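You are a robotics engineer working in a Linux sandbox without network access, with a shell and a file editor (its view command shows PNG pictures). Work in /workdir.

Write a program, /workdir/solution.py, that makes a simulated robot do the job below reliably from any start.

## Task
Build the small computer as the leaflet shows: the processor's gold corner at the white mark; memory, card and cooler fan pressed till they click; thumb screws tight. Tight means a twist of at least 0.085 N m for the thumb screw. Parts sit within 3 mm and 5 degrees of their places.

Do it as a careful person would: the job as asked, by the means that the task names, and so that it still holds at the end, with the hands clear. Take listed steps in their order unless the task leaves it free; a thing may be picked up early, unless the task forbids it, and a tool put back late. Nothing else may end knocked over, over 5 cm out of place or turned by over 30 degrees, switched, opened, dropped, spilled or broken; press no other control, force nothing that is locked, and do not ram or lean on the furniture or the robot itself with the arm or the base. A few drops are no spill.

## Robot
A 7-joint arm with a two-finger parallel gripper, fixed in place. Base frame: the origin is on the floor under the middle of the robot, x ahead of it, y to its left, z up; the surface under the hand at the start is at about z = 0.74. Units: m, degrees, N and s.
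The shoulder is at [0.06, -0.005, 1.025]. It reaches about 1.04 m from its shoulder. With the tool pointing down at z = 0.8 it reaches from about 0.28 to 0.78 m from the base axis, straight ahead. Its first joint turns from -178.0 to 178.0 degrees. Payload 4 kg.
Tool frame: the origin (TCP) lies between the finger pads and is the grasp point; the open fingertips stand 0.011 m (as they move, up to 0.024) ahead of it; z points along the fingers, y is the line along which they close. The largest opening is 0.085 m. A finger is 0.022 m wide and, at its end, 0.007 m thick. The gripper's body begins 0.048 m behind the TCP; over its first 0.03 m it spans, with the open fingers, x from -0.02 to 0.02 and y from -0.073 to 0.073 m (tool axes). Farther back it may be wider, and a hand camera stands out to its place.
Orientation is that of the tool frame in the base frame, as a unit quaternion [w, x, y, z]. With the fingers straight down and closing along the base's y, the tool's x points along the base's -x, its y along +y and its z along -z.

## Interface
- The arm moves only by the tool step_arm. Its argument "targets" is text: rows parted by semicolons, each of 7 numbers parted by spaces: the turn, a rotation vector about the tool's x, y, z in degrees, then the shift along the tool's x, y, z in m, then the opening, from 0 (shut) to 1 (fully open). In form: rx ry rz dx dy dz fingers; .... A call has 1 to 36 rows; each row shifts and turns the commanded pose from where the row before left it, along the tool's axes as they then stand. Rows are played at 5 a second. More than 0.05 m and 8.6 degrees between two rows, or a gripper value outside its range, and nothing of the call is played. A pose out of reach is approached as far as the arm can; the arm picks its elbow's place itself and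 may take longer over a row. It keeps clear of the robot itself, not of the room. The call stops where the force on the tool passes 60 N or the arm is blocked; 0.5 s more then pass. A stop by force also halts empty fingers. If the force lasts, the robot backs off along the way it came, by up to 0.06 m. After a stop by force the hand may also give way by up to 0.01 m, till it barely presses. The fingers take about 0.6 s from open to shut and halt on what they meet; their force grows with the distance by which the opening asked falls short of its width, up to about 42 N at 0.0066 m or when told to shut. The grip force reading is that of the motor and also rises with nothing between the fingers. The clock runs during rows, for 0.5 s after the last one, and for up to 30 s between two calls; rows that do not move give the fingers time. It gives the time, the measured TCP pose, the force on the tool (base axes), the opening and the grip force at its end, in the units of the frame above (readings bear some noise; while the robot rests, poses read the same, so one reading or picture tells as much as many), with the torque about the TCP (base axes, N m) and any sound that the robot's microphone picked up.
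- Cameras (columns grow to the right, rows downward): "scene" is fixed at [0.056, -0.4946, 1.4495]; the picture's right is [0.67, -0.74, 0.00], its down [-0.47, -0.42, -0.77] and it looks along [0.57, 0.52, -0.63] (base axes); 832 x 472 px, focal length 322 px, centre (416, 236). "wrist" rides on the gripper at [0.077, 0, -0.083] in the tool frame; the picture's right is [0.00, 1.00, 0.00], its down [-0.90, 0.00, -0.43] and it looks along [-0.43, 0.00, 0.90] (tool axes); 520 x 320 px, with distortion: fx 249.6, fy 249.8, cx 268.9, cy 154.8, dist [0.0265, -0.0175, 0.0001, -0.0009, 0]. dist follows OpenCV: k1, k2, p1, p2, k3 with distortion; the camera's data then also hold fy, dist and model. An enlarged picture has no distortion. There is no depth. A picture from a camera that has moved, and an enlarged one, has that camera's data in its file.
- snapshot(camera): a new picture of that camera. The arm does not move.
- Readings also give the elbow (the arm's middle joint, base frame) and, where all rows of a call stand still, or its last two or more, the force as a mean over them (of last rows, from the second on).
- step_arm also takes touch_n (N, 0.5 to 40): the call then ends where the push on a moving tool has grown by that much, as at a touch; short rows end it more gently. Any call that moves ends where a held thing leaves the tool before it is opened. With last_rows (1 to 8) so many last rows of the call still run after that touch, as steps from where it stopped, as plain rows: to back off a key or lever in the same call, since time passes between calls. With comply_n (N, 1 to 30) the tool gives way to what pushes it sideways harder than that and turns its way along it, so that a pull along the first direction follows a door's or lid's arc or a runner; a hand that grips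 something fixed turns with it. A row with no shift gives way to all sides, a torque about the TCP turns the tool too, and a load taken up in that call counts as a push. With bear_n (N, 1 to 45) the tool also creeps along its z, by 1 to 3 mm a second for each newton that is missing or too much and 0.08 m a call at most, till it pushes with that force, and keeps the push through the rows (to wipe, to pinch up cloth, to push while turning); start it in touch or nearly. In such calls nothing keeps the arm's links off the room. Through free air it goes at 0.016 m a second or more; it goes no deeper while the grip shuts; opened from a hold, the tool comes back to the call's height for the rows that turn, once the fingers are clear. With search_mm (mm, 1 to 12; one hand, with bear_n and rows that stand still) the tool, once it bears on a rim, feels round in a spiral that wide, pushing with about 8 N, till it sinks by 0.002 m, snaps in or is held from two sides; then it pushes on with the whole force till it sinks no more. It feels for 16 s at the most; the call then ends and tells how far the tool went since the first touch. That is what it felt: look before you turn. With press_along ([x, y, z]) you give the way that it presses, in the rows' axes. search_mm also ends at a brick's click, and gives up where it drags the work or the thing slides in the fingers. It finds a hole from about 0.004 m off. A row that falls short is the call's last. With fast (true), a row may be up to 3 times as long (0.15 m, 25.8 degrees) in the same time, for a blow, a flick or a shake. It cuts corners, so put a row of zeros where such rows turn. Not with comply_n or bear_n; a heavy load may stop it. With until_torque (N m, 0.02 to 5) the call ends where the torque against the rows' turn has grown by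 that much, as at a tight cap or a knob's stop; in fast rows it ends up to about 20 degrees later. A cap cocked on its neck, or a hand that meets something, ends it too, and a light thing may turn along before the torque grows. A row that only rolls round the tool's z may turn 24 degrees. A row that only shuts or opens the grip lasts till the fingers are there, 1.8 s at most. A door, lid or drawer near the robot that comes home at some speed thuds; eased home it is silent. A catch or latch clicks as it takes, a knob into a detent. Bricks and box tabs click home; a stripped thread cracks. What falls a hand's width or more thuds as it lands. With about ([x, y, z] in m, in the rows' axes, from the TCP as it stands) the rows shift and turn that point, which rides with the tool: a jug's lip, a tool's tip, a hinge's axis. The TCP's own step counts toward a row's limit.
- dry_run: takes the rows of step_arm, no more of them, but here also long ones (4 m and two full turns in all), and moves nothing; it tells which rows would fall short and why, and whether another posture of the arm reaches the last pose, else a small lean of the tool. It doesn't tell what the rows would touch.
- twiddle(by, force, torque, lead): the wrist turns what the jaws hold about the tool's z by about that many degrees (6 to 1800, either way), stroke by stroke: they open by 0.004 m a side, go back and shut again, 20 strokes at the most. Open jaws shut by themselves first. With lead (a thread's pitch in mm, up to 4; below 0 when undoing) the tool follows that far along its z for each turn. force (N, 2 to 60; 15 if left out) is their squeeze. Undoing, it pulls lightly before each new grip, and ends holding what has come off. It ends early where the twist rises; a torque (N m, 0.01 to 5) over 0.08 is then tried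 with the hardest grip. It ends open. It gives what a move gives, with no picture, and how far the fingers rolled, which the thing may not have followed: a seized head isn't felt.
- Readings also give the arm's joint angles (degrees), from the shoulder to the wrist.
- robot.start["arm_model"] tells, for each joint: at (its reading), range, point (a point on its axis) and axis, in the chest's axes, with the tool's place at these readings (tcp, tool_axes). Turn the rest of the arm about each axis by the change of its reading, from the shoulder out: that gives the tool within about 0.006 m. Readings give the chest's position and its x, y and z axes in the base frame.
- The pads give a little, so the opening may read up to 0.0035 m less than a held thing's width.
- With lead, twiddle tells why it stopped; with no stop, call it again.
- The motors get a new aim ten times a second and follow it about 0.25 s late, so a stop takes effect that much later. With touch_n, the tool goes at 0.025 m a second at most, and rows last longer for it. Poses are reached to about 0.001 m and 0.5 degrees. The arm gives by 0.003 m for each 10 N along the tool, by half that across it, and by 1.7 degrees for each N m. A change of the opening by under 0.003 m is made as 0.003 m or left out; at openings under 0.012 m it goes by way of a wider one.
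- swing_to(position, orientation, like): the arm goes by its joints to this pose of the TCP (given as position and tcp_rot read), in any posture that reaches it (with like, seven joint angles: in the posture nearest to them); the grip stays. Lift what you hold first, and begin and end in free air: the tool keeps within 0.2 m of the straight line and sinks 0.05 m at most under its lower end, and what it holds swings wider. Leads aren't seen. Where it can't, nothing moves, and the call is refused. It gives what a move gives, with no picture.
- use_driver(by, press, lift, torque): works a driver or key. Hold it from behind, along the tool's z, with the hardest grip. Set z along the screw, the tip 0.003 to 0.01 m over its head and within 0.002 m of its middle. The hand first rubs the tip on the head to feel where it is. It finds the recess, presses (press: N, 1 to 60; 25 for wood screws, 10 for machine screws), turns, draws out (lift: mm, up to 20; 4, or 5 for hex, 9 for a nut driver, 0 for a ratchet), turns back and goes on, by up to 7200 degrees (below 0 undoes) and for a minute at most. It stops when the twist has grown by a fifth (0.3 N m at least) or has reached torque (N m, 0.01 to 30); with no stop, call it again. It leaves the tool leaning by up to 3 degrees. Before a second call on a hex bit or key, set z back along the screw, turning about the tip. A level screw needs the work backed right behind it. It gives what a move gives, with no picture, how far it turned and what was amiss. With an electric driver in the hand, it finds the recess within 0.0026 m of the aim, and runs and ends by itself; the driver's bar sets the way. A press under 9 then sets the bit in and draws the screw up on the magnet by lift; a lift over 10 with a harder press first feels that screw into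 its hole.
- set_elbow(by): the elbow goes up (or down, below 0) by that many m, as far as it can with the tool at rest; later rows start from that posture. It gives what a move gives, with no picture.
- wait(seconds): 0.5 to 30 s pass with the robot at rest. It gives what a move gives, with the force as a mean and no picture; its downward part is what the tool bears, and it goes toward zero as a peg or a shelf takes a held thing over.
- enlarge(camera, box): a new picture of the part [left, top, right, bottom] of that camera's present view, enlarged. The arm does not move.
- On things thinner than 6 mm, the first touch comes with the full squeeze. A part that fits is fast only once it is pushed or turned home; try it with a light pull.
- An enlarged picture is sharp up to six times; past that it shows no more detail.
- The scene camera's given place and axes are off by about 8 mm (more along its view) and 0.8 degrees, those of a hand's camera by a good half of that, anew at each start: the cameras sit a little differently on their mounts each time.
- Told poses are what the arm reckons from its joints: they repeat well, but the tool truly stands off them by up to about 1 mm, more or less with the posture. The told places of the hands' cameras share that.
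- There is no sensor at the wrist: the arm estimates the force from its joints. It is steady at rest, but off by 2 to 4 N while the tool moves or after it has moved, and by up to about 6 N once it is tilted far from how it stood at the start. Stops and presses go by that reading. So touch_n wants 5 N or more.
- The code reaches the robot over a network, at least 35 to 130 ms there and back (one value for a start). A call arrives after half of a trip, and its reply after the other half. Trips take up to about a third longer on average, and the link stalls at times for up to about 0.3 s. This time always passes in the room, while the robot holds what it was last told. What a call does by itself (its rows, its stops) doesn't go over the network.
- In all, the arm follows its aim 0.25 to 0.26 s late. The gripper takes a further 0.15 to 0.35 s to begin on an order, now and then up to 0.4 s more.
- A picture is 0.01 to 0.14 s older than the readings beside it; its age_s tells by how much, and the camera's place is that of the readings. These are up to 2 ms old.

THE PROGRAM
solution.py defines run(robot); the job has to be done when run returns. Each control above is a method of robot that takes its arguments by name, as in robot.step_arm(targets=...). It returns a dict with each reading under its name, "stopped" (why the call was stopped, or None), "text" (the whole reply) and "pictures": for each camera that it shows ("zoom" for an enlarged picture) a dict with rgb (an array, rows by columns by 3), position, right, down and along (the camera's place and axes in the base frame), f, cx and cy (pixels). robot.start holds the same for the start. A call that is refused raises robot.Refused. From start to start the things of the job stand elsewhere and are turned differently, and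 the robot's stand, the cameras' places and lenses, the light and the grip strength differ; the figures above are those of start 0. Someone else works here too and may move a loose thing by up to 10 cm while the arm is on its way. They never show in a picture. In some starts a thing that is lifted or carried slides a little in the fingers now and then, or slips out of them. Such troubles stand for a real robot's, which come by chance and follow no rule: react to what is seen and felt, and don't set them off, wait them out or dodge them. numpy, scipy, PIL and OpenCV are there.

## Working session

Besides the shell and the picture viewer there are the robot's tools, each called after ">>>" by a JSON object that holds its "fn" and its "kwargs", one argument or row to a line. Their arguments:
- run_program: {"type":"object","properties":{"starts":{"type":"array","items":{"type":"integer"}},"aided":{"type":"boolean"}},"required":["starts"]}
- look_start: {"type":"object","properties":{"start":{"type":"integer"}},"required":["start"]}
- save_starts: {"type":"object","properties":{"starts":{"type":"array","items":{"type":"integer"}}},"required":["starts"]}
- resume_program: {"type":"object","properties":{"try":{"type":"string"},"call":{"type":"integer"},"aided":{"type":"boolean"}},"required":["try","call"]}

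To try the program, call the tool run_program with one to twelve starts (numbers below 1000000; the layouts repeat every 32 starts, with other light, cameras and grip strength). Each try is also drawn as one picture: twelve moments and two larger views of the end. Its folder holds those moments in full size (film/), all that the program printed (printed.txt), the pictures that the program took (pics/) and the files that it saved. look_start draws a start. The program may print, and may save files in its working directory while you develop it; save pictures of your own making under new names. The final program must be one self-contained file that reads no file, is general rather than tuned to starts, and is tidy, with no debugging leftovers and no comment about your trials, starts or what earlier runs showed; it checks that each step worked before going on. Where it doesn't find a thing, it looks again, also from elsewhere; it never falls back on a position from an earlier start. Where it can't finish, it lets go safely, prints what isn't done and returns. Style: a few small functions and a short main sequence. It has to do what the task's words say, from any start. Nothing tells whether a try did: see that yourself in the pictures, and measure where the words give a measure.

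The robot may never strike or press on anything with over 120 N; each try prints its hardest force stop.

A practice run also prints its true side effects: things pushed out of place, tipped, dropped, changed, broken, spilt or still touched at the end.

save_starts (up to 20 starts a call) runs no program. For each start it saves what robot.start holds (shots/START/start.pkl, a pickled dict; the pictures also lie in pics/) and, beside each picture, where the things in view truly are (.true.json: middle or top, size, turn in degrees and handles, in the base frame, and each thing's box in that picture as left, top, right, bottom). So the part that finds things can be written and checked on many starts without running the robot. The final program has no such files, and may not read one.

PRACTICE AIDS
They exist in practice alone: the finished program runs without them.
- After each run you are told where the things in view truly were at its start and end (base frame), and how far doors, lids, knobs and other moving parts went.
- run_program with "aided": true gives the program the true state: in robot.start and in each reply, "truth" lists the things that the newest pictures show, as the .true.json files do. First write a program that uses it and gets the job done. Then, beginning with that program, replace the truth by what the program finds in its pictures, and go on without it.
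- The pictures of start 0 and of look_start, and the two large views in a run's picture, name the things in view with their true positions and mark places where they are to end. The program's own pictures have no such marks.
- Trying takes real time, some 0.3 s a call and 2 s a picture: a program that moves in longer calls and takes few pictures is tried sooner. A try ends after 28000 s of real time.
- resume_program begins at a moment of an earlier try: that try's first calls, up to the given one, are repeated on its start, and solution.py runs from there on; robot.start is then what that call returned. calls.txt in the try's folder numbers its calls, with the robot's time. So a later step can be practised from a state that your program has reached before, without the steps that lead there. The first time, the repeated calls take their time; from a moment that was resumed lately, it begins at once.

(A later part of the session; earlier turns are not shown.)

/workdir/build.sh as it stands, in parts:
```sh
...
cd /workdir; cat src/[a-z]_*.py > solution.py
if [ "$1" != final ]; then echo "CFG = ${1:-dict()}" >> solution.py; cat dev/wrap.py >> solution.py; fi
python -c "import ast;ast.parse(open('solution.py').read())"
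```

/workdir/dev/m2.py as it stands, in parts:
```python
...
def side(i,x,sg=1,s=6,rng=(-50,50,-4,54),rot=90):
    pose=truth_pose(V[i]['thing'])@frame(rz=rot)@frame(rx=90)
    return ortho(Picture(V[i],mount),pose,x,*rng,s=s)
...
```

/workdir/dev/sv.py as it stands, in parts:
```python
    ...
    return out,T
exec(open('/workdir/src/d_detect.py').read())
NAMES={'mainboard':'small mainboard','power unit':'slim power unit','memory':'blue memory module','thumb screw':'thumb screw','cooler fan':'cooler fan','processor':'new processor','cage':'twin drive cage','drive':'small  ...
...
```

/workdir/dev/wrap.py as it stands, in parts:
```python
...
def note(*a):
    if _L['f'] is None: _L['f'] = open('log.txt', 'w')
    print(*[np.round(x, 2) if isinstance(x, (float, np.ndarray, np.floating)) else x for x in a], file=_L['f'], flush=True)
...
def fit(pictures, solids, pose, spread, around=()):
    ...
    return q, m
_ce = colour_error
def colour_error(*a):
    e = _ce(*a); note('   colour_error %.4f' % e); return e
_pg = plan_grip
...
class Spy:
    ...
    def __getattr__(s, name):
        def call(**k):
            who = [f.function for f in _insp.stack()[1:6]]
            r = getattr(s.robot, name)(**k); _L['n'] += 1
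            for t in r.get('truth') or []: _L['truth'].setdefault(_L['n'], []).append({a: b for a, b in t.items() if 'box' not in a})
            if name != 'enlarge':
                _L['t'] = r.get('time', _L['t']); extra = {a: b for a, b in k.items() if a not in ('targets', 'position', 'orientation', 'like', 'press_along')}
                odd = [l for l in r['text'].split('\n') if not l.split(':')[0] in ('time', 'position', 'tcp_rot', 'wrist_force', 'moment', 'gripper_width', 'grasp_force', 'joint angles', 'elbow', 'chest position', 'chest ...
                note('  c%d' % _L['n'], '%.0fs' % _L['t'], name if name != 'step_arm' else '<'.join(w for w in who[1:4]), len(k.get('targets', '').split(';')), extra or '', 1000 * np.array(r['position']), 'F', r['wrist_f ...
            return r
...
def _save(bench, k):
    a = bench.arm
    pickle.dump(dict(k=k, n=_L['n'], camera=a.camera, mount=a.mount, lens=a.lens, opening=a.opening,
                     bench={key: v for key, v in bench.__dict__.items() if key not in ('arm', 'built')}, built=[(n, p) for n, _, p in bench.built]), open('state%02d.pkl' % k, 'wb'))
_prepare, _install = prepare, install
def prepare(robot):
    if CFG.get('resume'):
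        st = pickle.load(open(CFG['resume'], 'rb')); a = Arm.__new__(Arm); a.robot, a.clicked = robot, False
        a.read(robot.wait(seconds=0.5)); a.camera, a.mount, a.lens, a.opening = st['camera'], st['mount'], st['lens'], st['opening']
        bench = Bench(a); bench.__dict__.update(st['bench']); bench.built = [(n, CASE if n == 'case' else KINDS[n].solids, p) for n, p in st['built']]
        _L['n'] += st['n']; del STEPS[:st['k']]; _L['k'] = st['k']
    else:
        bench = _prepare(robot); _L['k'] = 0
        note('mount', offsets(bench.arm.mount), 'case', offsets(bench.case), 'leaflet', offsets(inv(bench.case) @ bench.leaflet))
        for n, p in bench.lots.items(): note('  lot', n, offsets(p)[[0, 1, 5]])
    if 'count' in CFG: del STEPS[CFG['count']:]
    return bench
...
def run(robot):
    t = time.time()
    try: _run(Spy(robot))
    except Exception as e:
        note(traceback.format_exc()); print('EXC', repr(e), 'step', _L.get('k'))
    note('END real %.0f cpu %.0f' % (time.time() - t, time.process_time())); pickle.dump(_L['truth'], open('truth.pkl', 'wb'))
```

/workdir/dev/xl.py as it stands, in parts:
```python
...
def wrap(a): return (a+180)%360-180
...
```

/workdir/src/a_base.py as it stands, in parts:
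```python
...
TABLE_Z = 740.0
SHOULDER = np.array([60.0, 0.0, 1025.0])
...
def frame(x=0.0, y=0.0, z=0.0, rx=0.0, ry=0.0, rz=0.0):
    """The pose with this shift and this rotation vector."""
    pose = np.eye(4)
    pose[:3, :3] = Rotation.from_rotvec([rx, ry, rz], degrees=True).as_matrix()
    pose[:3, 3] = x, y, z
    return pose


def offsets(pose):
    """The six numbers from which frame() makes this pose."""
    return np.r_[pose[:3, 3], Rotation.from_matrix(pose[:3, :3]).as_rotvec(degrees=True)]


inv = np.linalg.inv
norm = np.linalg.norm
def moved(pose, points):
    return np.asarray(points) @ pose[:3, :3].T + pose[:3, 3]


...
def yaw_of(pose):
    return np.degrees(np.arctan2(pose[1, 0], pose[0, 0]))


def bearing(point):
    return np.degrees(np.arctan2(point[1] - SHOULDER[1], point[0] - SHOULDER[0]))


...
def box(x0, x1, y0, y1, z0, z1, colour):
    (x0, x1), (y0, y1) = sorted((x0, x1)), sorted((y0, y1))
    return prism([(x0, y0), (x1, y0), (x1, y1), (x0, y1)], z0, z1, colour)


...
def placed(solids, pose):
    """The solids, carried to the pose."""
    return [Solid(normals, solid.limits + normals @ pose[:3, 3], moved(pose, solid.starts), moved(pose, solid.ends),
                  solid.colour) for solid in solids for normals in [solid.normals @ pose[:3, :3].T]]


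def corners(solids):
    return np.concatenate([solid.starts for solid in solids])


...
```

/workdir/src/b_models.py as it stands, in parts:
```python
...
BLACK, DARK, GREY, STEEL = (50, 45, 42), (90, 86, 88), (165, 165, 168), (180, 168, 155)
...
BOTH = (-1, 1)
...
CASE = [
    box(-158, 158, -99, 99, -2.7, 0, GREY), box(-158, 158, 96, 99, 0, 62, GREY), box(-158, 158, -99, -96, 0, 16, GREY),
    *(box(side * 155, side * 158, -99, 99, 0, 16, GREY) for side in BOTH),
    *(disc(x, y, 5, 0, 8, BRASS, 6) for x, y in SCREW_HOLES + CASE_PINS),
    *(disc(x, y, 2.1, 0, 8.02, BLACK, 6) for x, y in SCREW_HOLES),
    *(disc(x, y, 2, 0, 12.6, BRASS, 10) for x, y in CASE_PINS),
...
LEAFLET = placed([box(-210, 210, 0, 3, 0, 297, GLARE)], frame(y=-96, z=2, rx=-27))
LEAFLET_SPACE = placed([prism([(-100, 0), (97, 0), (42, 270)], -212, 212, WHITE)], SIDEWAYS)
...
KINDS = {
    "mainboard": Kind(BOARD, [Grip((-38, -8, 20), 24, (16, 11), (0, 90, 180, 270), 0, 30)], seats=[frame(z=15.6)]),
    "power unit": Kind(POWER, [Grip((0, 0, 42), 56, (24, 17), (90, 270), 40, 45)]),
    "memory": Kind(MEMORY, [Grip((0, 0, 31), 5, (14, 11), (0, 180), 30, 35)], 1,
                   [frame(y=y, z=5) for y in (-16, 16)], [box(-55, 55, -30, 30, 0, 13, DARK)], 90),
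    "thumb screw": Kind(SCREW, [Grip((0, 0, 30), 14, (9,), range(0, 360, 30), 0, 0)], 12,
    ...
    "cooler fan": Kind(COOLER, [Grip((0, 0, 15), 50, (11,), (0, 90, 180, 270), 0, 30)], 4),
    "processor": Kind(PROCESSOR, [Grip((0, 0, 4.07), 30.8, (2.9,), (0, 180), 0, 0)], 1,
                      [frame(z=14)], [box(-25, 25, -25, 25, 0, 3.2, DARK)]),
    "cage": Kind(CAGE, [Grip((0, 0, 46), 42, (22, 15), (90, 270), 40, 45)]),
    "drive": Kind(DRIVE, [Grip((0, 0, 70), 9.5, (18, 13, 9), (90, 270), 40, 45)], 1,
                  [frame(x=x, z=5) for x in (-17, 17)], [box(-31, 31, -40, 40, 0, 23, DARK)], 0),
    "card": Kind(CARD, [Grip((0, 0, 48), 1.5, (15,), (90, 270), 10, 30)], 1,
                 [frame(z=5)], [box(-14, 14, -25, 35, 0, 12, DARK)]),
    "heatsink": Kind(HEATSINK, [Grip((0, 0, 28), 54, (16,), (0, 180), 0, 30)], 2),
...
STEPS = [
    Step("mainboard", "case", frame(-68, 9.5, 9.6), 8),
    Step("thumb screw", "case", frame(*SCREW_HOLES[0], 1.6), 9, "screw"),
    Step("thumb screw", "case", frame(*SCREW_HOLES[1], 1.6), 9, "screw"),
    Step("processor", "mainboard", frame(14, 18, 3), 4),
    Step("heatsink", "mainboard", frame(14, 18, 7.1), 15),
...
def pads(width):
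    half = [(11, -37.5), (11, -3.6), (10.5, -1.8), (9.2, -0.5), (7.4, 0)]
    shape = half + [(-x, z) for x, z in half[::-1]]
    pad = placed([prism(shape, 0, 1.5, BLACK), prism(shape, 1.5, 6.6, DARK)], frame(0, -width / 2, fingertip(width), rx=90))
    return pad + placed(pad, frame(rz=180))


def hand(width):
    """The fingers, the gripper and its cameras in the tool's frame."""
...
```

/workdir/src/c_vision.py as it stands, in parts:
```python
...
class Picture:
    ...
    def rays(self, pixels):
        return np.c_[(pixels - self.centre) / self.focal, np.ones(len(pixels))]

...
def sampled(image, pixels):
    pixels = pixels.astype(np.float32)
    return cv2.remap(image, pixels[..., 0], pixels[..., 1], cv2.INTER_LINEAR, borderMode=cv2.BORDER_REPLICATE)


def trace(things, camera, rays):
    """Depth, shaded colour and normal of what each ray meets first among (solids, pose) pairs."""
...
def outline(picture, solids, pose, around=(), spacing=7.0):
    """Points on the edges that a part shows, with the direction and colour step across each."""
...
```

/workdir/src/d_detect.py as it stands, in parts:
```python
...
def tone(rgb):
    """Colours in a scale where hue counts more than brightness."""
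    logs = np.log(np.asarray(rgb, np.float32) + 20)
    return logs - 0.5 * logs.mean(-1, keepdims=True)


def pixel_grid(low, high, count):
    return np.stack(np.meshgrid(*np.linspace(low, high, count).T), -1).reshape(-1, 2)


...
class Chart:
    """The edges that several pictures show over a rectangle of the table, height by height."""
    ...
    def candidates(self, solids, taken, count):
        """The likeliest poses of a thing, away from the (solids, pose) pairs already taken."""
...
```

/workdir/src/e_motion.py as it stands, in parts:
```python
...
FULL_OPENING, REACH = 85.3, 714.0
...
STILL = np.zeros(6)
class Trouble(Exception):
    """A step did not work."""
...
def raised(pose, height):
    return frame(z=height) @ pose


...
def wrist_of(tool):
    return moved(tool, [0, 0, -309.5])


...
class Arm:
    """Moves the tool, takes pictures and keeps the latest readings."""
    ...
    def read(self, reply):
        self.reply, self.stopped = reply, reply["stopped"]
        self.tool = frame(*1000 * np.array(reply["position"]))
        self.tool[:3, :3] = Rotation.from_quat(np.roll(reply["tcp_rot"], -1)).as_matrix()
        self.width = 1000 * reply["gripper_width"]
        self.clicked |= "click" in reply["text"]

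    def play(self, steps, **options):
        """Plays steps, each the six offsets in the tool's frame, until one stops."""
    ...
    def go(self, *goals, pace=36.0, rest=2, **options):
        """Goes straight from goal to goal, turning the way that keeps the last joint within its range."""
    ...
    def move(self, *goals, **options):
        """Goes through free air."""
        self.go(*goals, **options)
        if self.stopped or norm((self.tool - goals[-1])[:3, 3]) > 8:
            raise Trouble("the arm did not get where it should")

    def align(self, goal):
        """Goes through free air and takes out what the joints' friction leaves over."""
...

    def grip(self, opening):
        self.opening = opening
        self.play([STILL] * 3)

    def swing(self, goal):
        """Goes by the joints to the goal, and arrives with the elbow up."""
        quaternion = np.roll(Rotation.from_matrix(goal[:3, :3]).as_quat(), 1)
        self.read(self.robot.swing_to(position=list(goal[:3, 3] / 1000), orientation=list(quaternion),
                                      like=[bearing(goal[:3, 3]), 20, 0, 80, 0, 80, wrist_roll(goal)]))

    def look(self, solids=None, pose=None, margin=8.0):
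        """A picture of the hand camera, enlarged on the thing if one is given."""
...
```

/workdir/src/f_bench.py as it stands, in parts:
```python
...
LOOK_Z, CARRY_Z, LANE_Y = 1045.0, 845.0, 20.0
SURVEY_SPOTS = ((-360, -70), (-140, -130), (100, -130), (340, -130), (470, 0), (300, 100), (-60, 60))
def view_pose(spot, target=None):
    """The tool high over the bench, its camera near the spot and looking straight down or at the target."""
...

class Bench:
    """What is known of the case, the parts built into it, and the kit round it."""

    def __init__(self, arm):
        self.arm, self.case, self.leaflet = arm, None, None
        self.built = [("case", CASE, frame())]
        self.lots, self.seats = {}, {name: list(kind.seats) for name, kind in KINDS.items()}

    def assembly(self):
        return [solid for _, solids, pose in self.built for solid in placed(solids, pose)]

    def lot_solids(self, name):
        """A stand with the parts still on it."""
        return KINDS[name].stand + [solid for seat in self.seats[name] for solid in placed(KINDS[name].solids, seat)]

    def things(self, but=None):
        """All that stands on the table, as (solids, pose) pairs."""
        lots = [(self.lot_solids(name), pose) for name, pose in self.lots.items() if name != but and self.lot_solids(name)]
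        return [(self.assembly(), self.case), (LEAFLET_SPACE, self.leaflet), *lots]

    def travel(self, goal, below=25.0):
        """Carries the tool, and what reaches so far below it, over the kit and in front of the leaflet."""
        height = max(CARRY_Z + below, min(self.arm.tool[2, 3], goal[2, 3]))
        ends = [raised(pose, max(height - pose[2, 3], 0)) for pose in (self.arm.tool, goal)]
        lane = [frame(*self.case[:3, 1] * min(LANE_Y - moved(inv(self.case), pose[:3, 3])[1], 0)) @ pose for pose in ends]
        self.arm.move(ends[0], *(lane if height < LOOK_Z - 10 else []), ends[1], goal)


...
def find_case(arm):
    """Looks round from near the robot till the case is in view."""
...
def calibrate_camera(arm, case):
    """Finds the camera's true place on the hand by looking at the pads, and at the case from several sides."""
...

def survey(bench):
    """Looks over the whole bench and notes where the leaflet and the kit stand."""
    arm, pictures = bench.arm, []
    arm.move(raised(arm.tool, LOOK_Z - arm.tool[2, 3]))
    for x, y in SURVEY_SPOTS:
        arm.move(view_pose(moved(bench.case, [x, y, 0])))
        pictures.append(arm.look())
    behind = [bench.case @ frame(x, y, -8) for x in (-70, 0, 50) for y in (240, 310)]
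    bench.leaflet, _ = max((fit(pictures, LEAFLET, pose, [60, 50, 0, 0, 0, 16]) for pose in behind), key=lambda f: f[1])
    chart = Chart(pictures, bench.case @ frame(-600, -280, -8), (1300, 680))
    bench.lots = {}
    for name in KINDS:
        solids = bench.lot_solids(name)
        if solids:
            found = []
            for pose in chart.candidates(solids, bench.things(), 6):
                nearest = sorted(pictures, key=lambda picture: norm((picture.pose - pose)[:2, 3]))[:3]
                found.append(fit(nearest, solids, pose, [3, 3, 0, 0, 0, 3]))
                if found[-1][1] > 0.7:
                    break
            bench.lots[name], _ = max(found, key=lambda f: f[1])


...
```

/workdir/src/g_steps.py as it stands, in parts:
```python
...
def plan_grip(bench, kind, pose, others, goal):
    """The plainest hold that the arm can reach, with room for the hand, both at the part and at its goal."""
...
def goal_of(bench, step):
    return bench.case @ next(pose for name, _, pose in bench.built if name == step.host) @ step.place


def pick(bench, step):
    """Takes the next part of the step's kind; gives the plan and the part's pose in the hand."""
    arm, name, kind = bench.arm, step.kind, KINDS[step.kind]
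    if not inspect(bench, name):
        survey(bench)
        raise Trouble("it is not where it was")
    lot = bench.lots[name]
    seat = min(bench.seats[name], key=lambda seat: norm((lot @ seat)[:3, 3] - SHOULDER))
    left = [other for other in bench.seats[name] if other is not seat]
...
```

```bash
cd /workdir && python - <<'E'
p='src/b_models.py'; s=open(p).read()
s=s.replace("[frame(z=5)], [box(-14, 14, -25, 35, 0, 12, DARK)])","[frame(y=-0.5, z=4.8, ry=2.2)], [box(-14, 14, -25, 35, 0, 12, DARK)], 0)")
s=s.replace("(0, 90, 180, 270), 0, 30)], seats=[frame(z=15.6)]),","(0, 90, 180, 270), 0, 30)], 1,\n                      [frame(z=15.6)], [box(-62, 62, -62, 62, 0, 14, DARK)]),")
s=s.replace("30.8, (2.9,)","30.8, (3.6,)").replace("(18, 13, 9)","(18, 13, 9, 7)").replace("frame(-68, 9.5, 9.6), 8)","frame(-67.5, 9.4, 9.6), 8)")
open(p,'w').write(s)

p='src/d_detect.py'; s=open(p).read()
s=s[:s.index("def colour_error(")]+'''def colour_errors(picture, solids, poses):
    """How ill each of a thing's possible poses explains the colours at the spots where these poses differ."""
    extent = np.concatenate([picture.pixels(moved(inv(picture.pose) @ pose, corners(solids))) for pose in poses])
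    pixels = pixel_grid(extent.min(0), extent.max(0), 110)
    traces = [trace([(solids, pose)], picture.pose, picture.rays(pixels)) for pose in poses]
    nearest = np.min([depth for depth, _, _ in traces], 0)
    keep = picture.inside(pixels, 1) & (nearest < trace(picture.blockers, picture.pose, picture.rays(pixels))[0])
    telling = norm(np.ptp([tone(colour[keep]) for _, colour, _ in traces], axis=0), axis=1) > 0.35
    if telling.sum() < 30:
        return np.ones(len(poses))
    seen = tone(sampled(cv2.GaussianBlur(picture.rgb, (0, 0), 1.0), pixels[None, keep])[0])
    misses = [seen - tone(colour[keep]) for _, colour, _ in traces]
    light = np.median(np.mean(misses, 0)[~telling], 0) if (~telling).sum() > 100 else 0
    return np.array([np.minimum(((miss[telling] - light) ** 2).sum(1), 1).mean() for miss in misses])


'''
open(p,'w').write(s)

p='src/e_motion.py'; s=open(p).read()
s=s.replace('''        self.clicked |= "click" in reply["text"]
''','''        self.force = np.array(reply.get("mean force", reply["wrist_force"]), float)
        self.clicked |= any(sound in reply["text"] for sound in ("click", "snap"))
''')
s=s.replace('''    def grip(self, opening):''','''    def press(self, push, unloaded):
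        """Presses straight down with a force that grows up to the push, or till a click."""
        for _ in range(12):
            missing = unloaded + [0, 0, push] - self.force
            if self.clicked or missing[2] < 1.5:
                return
            self.shift(-np.clip(missing, -9, 9) * [0.15, 0.15, 0.3], 1.5, rest=3)

    def grip(self, opening):''')
s=s.replace('''    def swing(self, goal):''','''    def raise_elbow(self):
        """Puts the elbow up again if it has wandered to the side."""
        sideways = frame(rz=bearing(wrist_of(self.tool)))[:3, 1]
        if abs((1000 * np.array(self.reply["elbow"]) - SHOULDER) @ sideways) > 110:
            self.read(self.robot.set_elbow(by=0.2))

    def swing(self, goal):''')
open(p,'w').write(s)

p='src/f_bench.py'; s=open(p).read()
a=s.index("class Bench:"); b=s.index("    def travel(")
s=s[:a]+'''class Lot:
    """Parts of one kind that wait together, on their stand if they have one."""

    def __init__(self, name):
        self.name, self.kind, self.pose = name, KINDS[name], None
        self.stand, self.seats = self.kind.stand, list(self.kind.seats)

    def solids(self, but=None):
        return self.stand + [solid for seat in self.seats if seat is not but for solid in placed(self.kind.solids, seat)]


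class Bench:
    """What is known of the case, the parts built into it, and the kit round it."""

    def __init__(self, arm, case):
        self.arm, self.case, self.leaflet = arm, case, None
        self.built, self.lots = [("case", CASE, frame())], [Lot(name) for name in KINDS]

    def assembly(self):
        return [solid for _, solids, pose in self.built for solid in placed(solids, pose)]

    def things(self, but=None):
        """All that stands on the table, as (solids, pose) pairs."""
        lots = [(lot.solids(), lot.pose) for lot in self.lots if lot is not but and lot.pose is not None and lot.solids()]
        return [(self.assembly(), self.case), (LEAFLET_SPACE, self.leaflet), *lots]

'''+s[b:]
a=s.index("def survey(")
s=s[:a]+'''def survey(bench, shift=(0, 0)):
    """Looks over the whole bench and notes where the leaflet and the kit stand."""
    arm, pictures = bench.arm, []
    arm.opening = FULL_OPENING
    arm.move(raised(arm.tool, LOOK_Z - arm.tool[2, 3]))
    for spot in SURVEY_SPOTS:
        arm.move(view_pose(moved(bench.case, [*np.add(spot, shift), 0])))
        pictures.append(arm.look())
    if bench.leaflet is None:
        behind = [bench.case @ frame(x, y, -8) for x in (-70, 0, 50) for y in (240, 310)]
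        bench.leaflet, _ = max((fit(pictures, LEAFLET, pose, [60, 50, 0, 0, 0, 16]) for pose in behind), key=lambda f: f[1])

    def confirm(lot, poses, enough):
        best = enough
        for pose in poses:
            nearest = sorted(pictures, key=lambda picture: norm((picture.pose - pose)[:2, 3]))[:3]
            pose, match = fit(nearest, lot.solids(), frame(*pose[:2, 3], TABLE_Z, rz=yaw_of(pose)), [3, 3, 0, 0, 0, 3])
            if match > best:
                lot.pose, best = pose, match
            if match > 0.62:
                return

    waiting = [lot for lot in bench.lots if lot.seats]
    for lot in waiting:
        known, lot.pose = lot.pose, None
        confirm(lot, [] if known is None else [known], 0.5)
    chart = Chart(pictures, bench.case @ frame(-640, -300, -8), (1380, 720))
    for count, enough in ((2, 0.55), (8, 0.42)):
        for lot in waiting:
            if lot.pose is None:
                confirm(lot, chart.candidates(lot.solids(), bench.things(), count), enough)


def inspect(bench, lot):
    """Looks at a lot from the side that tells which way round it is; tells whether it is there."""
    arm, kind, solids, pose = bench.arm, lot.kind, lot.solids(), lot.pose
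    spots = [moved(bench.case, [-60, -60, 0]) * 0.2 + pose[:3, 3] * 0.8] if kind.side is None else [
        moved(pose @ frame(rz=kind.side), [side * 210, 0, 0]) for side in BOTH]
    spot = min(spots, key=lambda spot: norm(spot - moved(bench.case, [100, -100, 0])))
    arm.opening = FULL_OPENING
    bench.travel(view_pose(spot, pose[:3, 3]))
    arm.raise_elbow()
    picture = arm.look(solids, pose, 15)
    picture.blockers += bench.things(but=lot)
    poses, matches = zip(*(fit([picture], solids, pose @ frame(rz=turn), [5, 5, 0, 0, 0, 4])
                           for turn in range(0, 360 // kind.symmetry, 90 if lot.name == "processor" else 180)))
    best = np.argmin(colour_errors(picture, solids, poses) / (np.array(matches) + 0.01))
    lot.pose = poses[best] if matches[best] > 0.4 else None
    return lot.pose is not None


def locate(bench, name):
    """The lot that holds the next part of this kind, just seen at its place."""
    lot = next(lot for lot in bench.lots if lot.name == name and lot.seats)
    for shift in ((0, 0), (60, -50), (-50, 50), (30, 80)):
        if lot.pose is None:
            survey(bench, shift)
        if lot.pose is not None and inspect(bench, lot):
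            return lot
    raise Trouble("it was not found")


'''
open(p,'w').write(s)

p='src/g_steps.py'; s=open(p).read()
s=s[:s.index("def pick(")]+'''def approach(bench, lot, seat, plan):
    """Hovers over a part and measures it from there."""
    arm, pose = bench.arm, lot.pose @ seat
    tool = pose @ plan.hold
    arm.opening = plan.opening + 20
    bench.travel(raised(tool, max(45, TABLE_Z + 105 - tool[2, 3])), rest=4)
    picture = arm.look(lot.kind.solids, pose, 12)
    picture.blockers += bench.things(but=lot)
    pose, match = fit([picture], lot.kind.solids, pose, [3, 3, 0.3, 0, 0, 2 * (lot.kind.symmetry < 12)], [(lot.solids(but=seat), lot.pose)])
    if match < 0.35:
        lot.pose = None
        raise Trouble("it is not where it was")
    return pose


def pick(bench, step):
    """Takes the next part of the step's kind; gives the plan and the part's pose in the hand."""
    arm, lot = bench.arm, locate(bench, step.kind)
    seat = min(lot.seats, key=lambda seat: norm((lot.pose @ seat)[:3, 3] - SHOULDER))
    others = [*bench.things(but=lot), (lot.solids(but=seat), lot.pose)]
    plan = plan_grip(bench, lot.kind, lot.pose @ seat, others, goal_of(bench, step))
    tool = approach(bench, lot, seat, plan) @ plan.hold
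    thin = step.kind == "processor"
    arm.opening = plan.width + 3.6 if thin else plan.opening
    arm.move(raised(tool, arm.tool[2, 3] - tool[2, 3] - 10))
    arm.go(raised(tool, 4), pace=5.0, touch_n=8)
    if arm.stopped:
        raise Trouble("the fingers met something")
    arm.align(raised(tool, 4 * thin))
    if thin:
        arm.shift([0, 0, -8], 0.8, touch_n=5)
    note("felt", offsets(inv(tool) @ arm.tool))
    held = inv(plan.hold @ frame(*offsets(inv(tool) @ arm.tool) * [1, 0, 1, 0, 1, 0]))
    arm.grip(plan.width - 2.2 if thin else 0)
    if abs(arm.width - plan.width + 0.5) > 2.5:
        raise Trouble("the fingers did not close on it")
    arm.shift([0, 0, 25], 4.0)
    lot.seats = [other for other in lot.seats if other is not seat]
    return plan, held


def measure_held(arm, solids, held):
    """The part's pose in the hand; only a clear change counts as a slide between the pads."""
    picture, inside = arm.look(solids, arm.tool @ held), placed(solids, held)
    steady, match = fit([picture], inside, arm.tool, [1.5, 0.5, 0, 0, 0, 0])
    slid, better = fit([picture], inside, arm.tool, [3, 0.5, 4, 0, 4, 0])
    change = offsets(inv(steady) @ slid)
    if better > match + 0.03 and max(abs(change[2]), abs(change[4])) > 1.2:
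        steady, match = slid, better
    return inv(arm.tool) @ steady @ held, match


def measure_case(bench, near, blockers=()):
    """Corrects the case's pose by a picture of what is built near a pose."""
    picture = bench.arm.look([box(-90, 90, -90, 90, 0, 1, GREY)], near)
    picture.blockers += blockers
    pose, match = fit([picture], bench.assembly(), bench.case, [2, 2, 0.5, 0, 0, 0.4])
    if match > 0.35 and len(outline(picture, bench.assembly(), pose).points) > 150:
        bench.case = pose


def tighten(bench):
    arm = bench.arm
    for _ in range(6):
        arm.read(arm.robot.twiddle(by=1800, force=15, torque=0.1, lead=1.0))
        if arm.stopped:
            return


def place(bench, step, plan, held):
    arm, solids = bench.arm, KINDS[step.kind].solids

    def tool_for(height):
        return raised(goal_of(bench, step) @ frame(rz=plan.turn) @ inv(held), height)

    def error():
        return offsets(inv(goal_of(bench, step) @ frame(rz=plan.turn)) @ arm.tool @ held)

    below = arm.tool[2, 3] - moved(arm.tool @ held, corners(solids))[:, 2].min()
    bench.travel(tool_for(step.entry + 25), below, rest=4)
    held, match = measure_held(arm, solids, held)
    if match < 0.25:
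        raise Trouble("it is not in the hand")
    measure_case(bench, goal_of(bench, step), [(solids, arm.tool @ held)])
    arm.align(tool_for(step.entry + 2))
    arm.clicked, unloaded = False, arm.force
    arm.shift([0, 0, -step.entry - 4], 1.2, touch_n=7)
    note("depth", error())
    if error()[2] > {"screw": 6.5, "click": 5}.get(step.fastening, 2.5):
        arm.play([STILL] * 4, bear_n=9, search_mm=3, press_along=list(-arm.tool[2, :3]))
        note("searched", error())
    if step.fastening == "click":
        arm.press(50, unloaded)
        note("pressed", error(), arm.clicked)
        arm.shift([0, 0, 0.3 * max(arm.force[2] - unloaded[2] - 3, 0)], 3.0)
    if step.fastening == "screw":
        tighten(bench)
        note("turned", error())
    arm.grip(max(plan.width + 4, 13) + 4 * (step.fastening == "screw"))
    arm.shift([0, 0, 25], 5.0)
    arm.opening = FULL_OPENING
    arm.move(raised(arm.tool, 45), rest=4)
    goal = goal_of(bench, step) @ frame(rz=plan.turn)
    measure_case(bench, goal, [(solids, goal)])
    goal = goal_of(bench, step) @ frame(rz=plan.turn)
    pose, match = fit([arm.look(solids, goal)], solids, goal, [2, 2, 3, 1, 1, 1], [(bench.assembly(), bench.case)])
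    note("result", offsets(inv(goal) @ pose), match)
    bench.built.append((step.kind, solids, inv(bench.case) @ pose))


def prepare(robot):
    arm = Arm(robot)
    bench = Bench(arm, calibrate_camera(arm, find_case(arm)))
    survey(bench)
    return bench


def install(bench, step):
    for attempt in range(3):
        try:
            grasp = pick(bench, step)
            break
        except Trouble as trouble:
            note("TROUBLE", trouble)
            if attempt == 2:
                raise
            bench.arm.grip(max(bench.arm.width + 10, 13))
            bench.arm.shift([0, 0, 40], 8.0)
    place(bench, step, *grasp)


def run(robot):
    bench = prepare(robot)
    for step in STEPS:
        install(bench, step)


'''
open(p,'w').write(s)
p='src/f_bench.py'; s=open(p).read()
s=s.replace("def travel(self, goal, below=25.0):","def travel(self, goal, below=25.0, rest=2):").replace("ends[1], goal)","ends[1], goal, rest=rest)")
open(p,'w').write(s)

p='dev/wrap.py'; s=open(p).read()
s=s.replace('''_ce = colour_error
def colour_error(*a):
    e = _ce(*a); note('   colour_error %.4f' % e); return e''','''_ce = colour_errors
def colour_errors(*a):
    e = _ce(*a); note('   colour_errors', e); return e''')
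s=s.replace("bench={key: v for key, v in bench.__dict__.items() if key not in ('arm', 'built')}","bench={key: v for key, v in bench.__dict__.items() if key not in ('arm', 'built', 'lots')}, lots=[(l.name, l.pose, l.seats, bool(l.stand)) for l in bench.lots]")
s=s.replace("bench = Bench(a); bench.__dict__.update(st['bench']);","bench = Bench(a, None); bench.lots = []\n        for n, p, seats, stand in st['lots']: l = Lot(n); l.pose, l.seats, l.stand = p, seats, l.stand if stand else []; bench.lots.append(l)\n        bench.__dict__.update(st['bench']);")
s=s.replace("for n, p in bench.lots.items(): note('  lot', n, offsets(p)[[0, 1, 5]])","for l in bench.lots: note('  lot', l.name, None if l.pose is None else offsets(l.pose)[[0, 1, 5]])")
s=s.replace("    t = time.time()\n","    t = time.time(); note('keys', list(robot.start))\n")
s=s.replace("            if name != 'enlarge':","            if 'heard' in r['text']: note('KEYS', list(r))\n            if name != 'enlarge':")
open(p,'w').write(s)
E
./build.sh 'dict(skip=(1,2))'
```

```text
(no output)
```

>>> {"fn": "run_program", "kwargs": {
  "starts": [15,1,5],
  "aided": true
}}

```text
start 15: the program ran to its end; ended at 337 s after 190 calls; force stops 0; side effects: none; picture: runs/015_start15/film.png
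truly, at the start (base frame, m): small mainboard middle [0.177, 0.602, 0.768], turned -33.0 degrees; new processor middle [0.177, 0.384, 0.756], turned -19.0 degrees; small heatsink middle [0.033, 0.502, 0.757], turned 60.0 degrees; slim power unit middle [0.549, 0.271, 0.761], turned 132.0 degrees; twin drive cage middle [0.61, 0.207, 0.763], turned 150.0 degrees; small hard drive middle [0.685, 0.156, 0.78], turned -25.0 degrees; small hard drive middle [0.715, 0.142, 0.78], turned -25.0 degrees; white case fan middle [0.618, 0.066, 0.77], turned -108.0 degrees; thumb screw middle [0.205, 0.294, 0.763], turned -44.0 degrees; thumb screw middle [0.235, 0.265, 0.763], turned -44.0 degrees; thumb screw middle [0.265, 0.236, 0.763], turned -44.0 degrees; cooler fan middle [-0.016, 0.635, 0.747], turned -70.0 degrees; blue memory module middle [0.498, 0.104, 0.76], turned -52.0 degrees; blue memory module middle [0.523, 0.123, 0.76], turned -52.0 degrees; network card middle [0.344, 0.197, 0.769], turned -14.0 degrees; memory stand middle [0.511, 0.114, 0.746], turned -52.0 degrees
truly, at the end (base frame, m): small mainboard middle [0.356, 0.462, 0.77], turned -45.0 degrees; small heatsink middle [0.378, 0.465, 0.782], turned 135.0 degrees; slim power unit middle [0.549, 0.271, 0.761], turned 132.0 degrees; twin drive cage middle [0.61, 0.207, 0.763], turned 150.0 degrees; small hard drive middle [0.685, 0.156, 0.78], turned -25.0 degrees; small hard drive middle [0.715, 0.142, 0.78], turned -25.0 degrees; white case fan middle [0.618, 0.066, 0.77], turned -108.0 degrees; thumb screw middle [0.205, 0.294, 0.763], turned -44.0 degrees; thumb screw middle [0.235, 0.265, 0.763], turned -44.0 degrees; thumb screw middle [0.265, 0.236, 0.763], turned -44.0 degrees; cooler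 fan middle [0.378, 0.465, 0.801], turned -135.0 degrees; blue memory module middle [0.498, 0.104, 0.76], turned -52.0 degrees; blue memory module middle [0.523, 0.123, 0.76], turned -52.0 degrees; network card middle [0.339, 0.533, 0.784], turned -45.0 degrees; drive stand middle [0.7, 0.149, 0.751], turned 65.0 degrees; memory stand middle [0.511, 0.114, 0.746], turned -52.0 degrees
EXC Trouble('the arm did not get where it should') step 8

start 1: the program ran to its end; ended at 1007 s after 453 calls; force stops 0; side effects: none; picture: runs/015_start1/film.png
truly, at the start (base frame, m): small mainboard middle [0.169, 0.642, 0.768], turned -42.0 degrees; new processor middle [0.189, 0.369, 0.756], turned -20.0 degrees; small heatsink middle [0.118, 0.464, 0.757], turned 137.0 degrees; slim power unit middle [0.475, 0.024, 0.761], turned 41.0 degrees; twin drive cage middle [0.567, 0.265, 0.763], turned -22.0 degrees; small hard drive middle [0.693, 0.149, 0.78], turned -52.0 degrees; small hard drive middle [0.713, 0.122, 0.78], turned -52.0 degrees; white case fan middle [0.825, 0.222, 0.77], turned -140.0 degrees; thumb screw middle [0.248, 0.322, 0.763], turned -43.0 degrees; thumb screw middle [0.278, 0.294, 0.763], turned -43.0 degrees; thumb screw middle [0.309, 0.265, 0.763], turned -43.0 degrees; cooler fan middle [-0.022, 0.545, 0.747], turned -9.0 degrees; blue memory module middle [0.514, 0.108, 0.76], turned -61.0 degrees; blue memory module middle [0.542, 0.123, 0.76], turned -61.0 degrees; network card middle [0.386, 0.189, 0.769], turned -40.0 degrees; memory stand middle [0.528, 0.116, 0.746], turned -61.0 degrees
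truly, at the end (base frame, m): small mainboard middle [0.356, 0.461, 0.77], turned -45.0 degrees; small heatsink middle [0.379, 0.464, 0.782], turned 135.0 degrees; slim power unit middle [0.499, 0.338, 0.769], turned -45.0 degrees; twin drive cage middle [0.45, 0.386, 0.779], turned -45.0 degrees; small hard drive middle [0.453, 0.405, 0.794], turned -45.0 degrees; small hard drive middle [0.469, 0.387, 0.815], turned -45.0 degrees; white case fan middle [0.379, 0.314, 0.778], turned -45.0 degrees; thumb screw middle [0.248, 0.322, 0.763], turned -43.0 degrees; thumb screw middle [0.278, 0.294, 0.763], turned -43.0 degrees; thumb screw middle [0.407, 0.342, 0.765], turned -48.0 degrees; cooler fan middle [0.379, 0.464, 0.801], turned -45.0 degrees; blue memory module middle [0.298, 0.394, 0.758], turned -45.0 degrees; blue memory module middle [0.321, 0.418, 0.768], turned -45.0 degrees; network card middle [0.339, 0.532, 0.784], turned -45.0 degrees; small computer case middle [0.398, 0.407, 0.775], turned -45.0 degrees; leaflet middle [0.62, 0.504, 0.873], turned -46.0 degrees

start 5: the program ran to its end; ended at 827 s after 360 calls; force stops 0; side effects: none; picture: runs/015_start5/film.png
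truly, at the start (base frame, m): small mainboard middle [0.293, 0.6, 0.768], turned -49.0 degrees; new processor middle [0.24, 0.268, 0.756], turned -42.0 degrees; small heatsink middle [0.222, 0.447, 0.757], turned 114.0 degrees; slim power unit middle [0.621, 0.174, 0.761], turned -45.0 degrees; twin drive cage middle [0.674, 0.114, 0.763], turned -35.0 degrees; small hard drive middle [0.749, 0.098, 0.78], turned -46.0 degrees; small hard drive middle [0.772, 0.074, 0.78], turned -46.0 degrees; white case fan middle [0.667, -0.09, 0.77], turned 133.0 degrees; thumb screw middle [0.332, 0.264, 0.763], turned -52.0 degrees; thumb screw middle [0.358, 0.231, 0.763], turned -52.0 degrees; thumb screw middle [0.384, 0.198, 0.763], turned -52.0 degrees; cooler fan middle [0.153, 0.519, 0.747], turned 158.0 degrees; blue memory module middle [0.514, 0.029, 0.76], turned -75.0 degrees; blue memory module middle [0.545, 0.037, 0.76], turned -75.0 degrees; network card middle [0.441, 0.126, 0.769], turned -47.0 degrees; processor rest middle [0.24, 0.268, 0.747], turned -42.0 degrees
truly, at the end (base frame, m): small mainboard middle [0.427, 0.39, 0.77], turned -45.0 degrees; small heatsink middle [0.45, 0.393, 0.782], turned 135.0 degrees; slim power unit middle [0.569, 0.266, 0.769], turned -45.0 degrees; twin drive cage middle [0.521, 0.315, 0.779], turned -45.0 degrees; small hard drive middle [0.749, 0.098, 0.78], turned -46.0 degrees; small hard drive middle [0.772, 0.074, 0.78], turned -46.0 degrees; white case fan middle [0.667, -0.09, 0.77], turned 133.0 degrees; thumb screw middle [0.332, 0.264, 0.763], turned -52.0 degrees; thumb screw middle [0.478, 0.27, 0.765], turned -52.0 degrees; thumb screw middle [0.384, 0.198, 0.763], turned -52.0 degrees; cooler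 fan middle [0.45, 0.393, 0.801], turned 135.0 degrees; blue memory module middle [0.406, 0.361, 0.775], turned -45.0 degrees; blue memory module middle [0.394, 0.346, 0.769], turned -44.0 degrees; network card middle [0.41, 0.461, 0.784], turned -45.0 degrees; drive stand middle [0.761, 0.086, 0.751], turned 44.0 degrees; memory stand middle [0.53, 0.033, 0.746], turned -75.0 degrees
EXC Trouble('the arm did not get where it should') step 13
```

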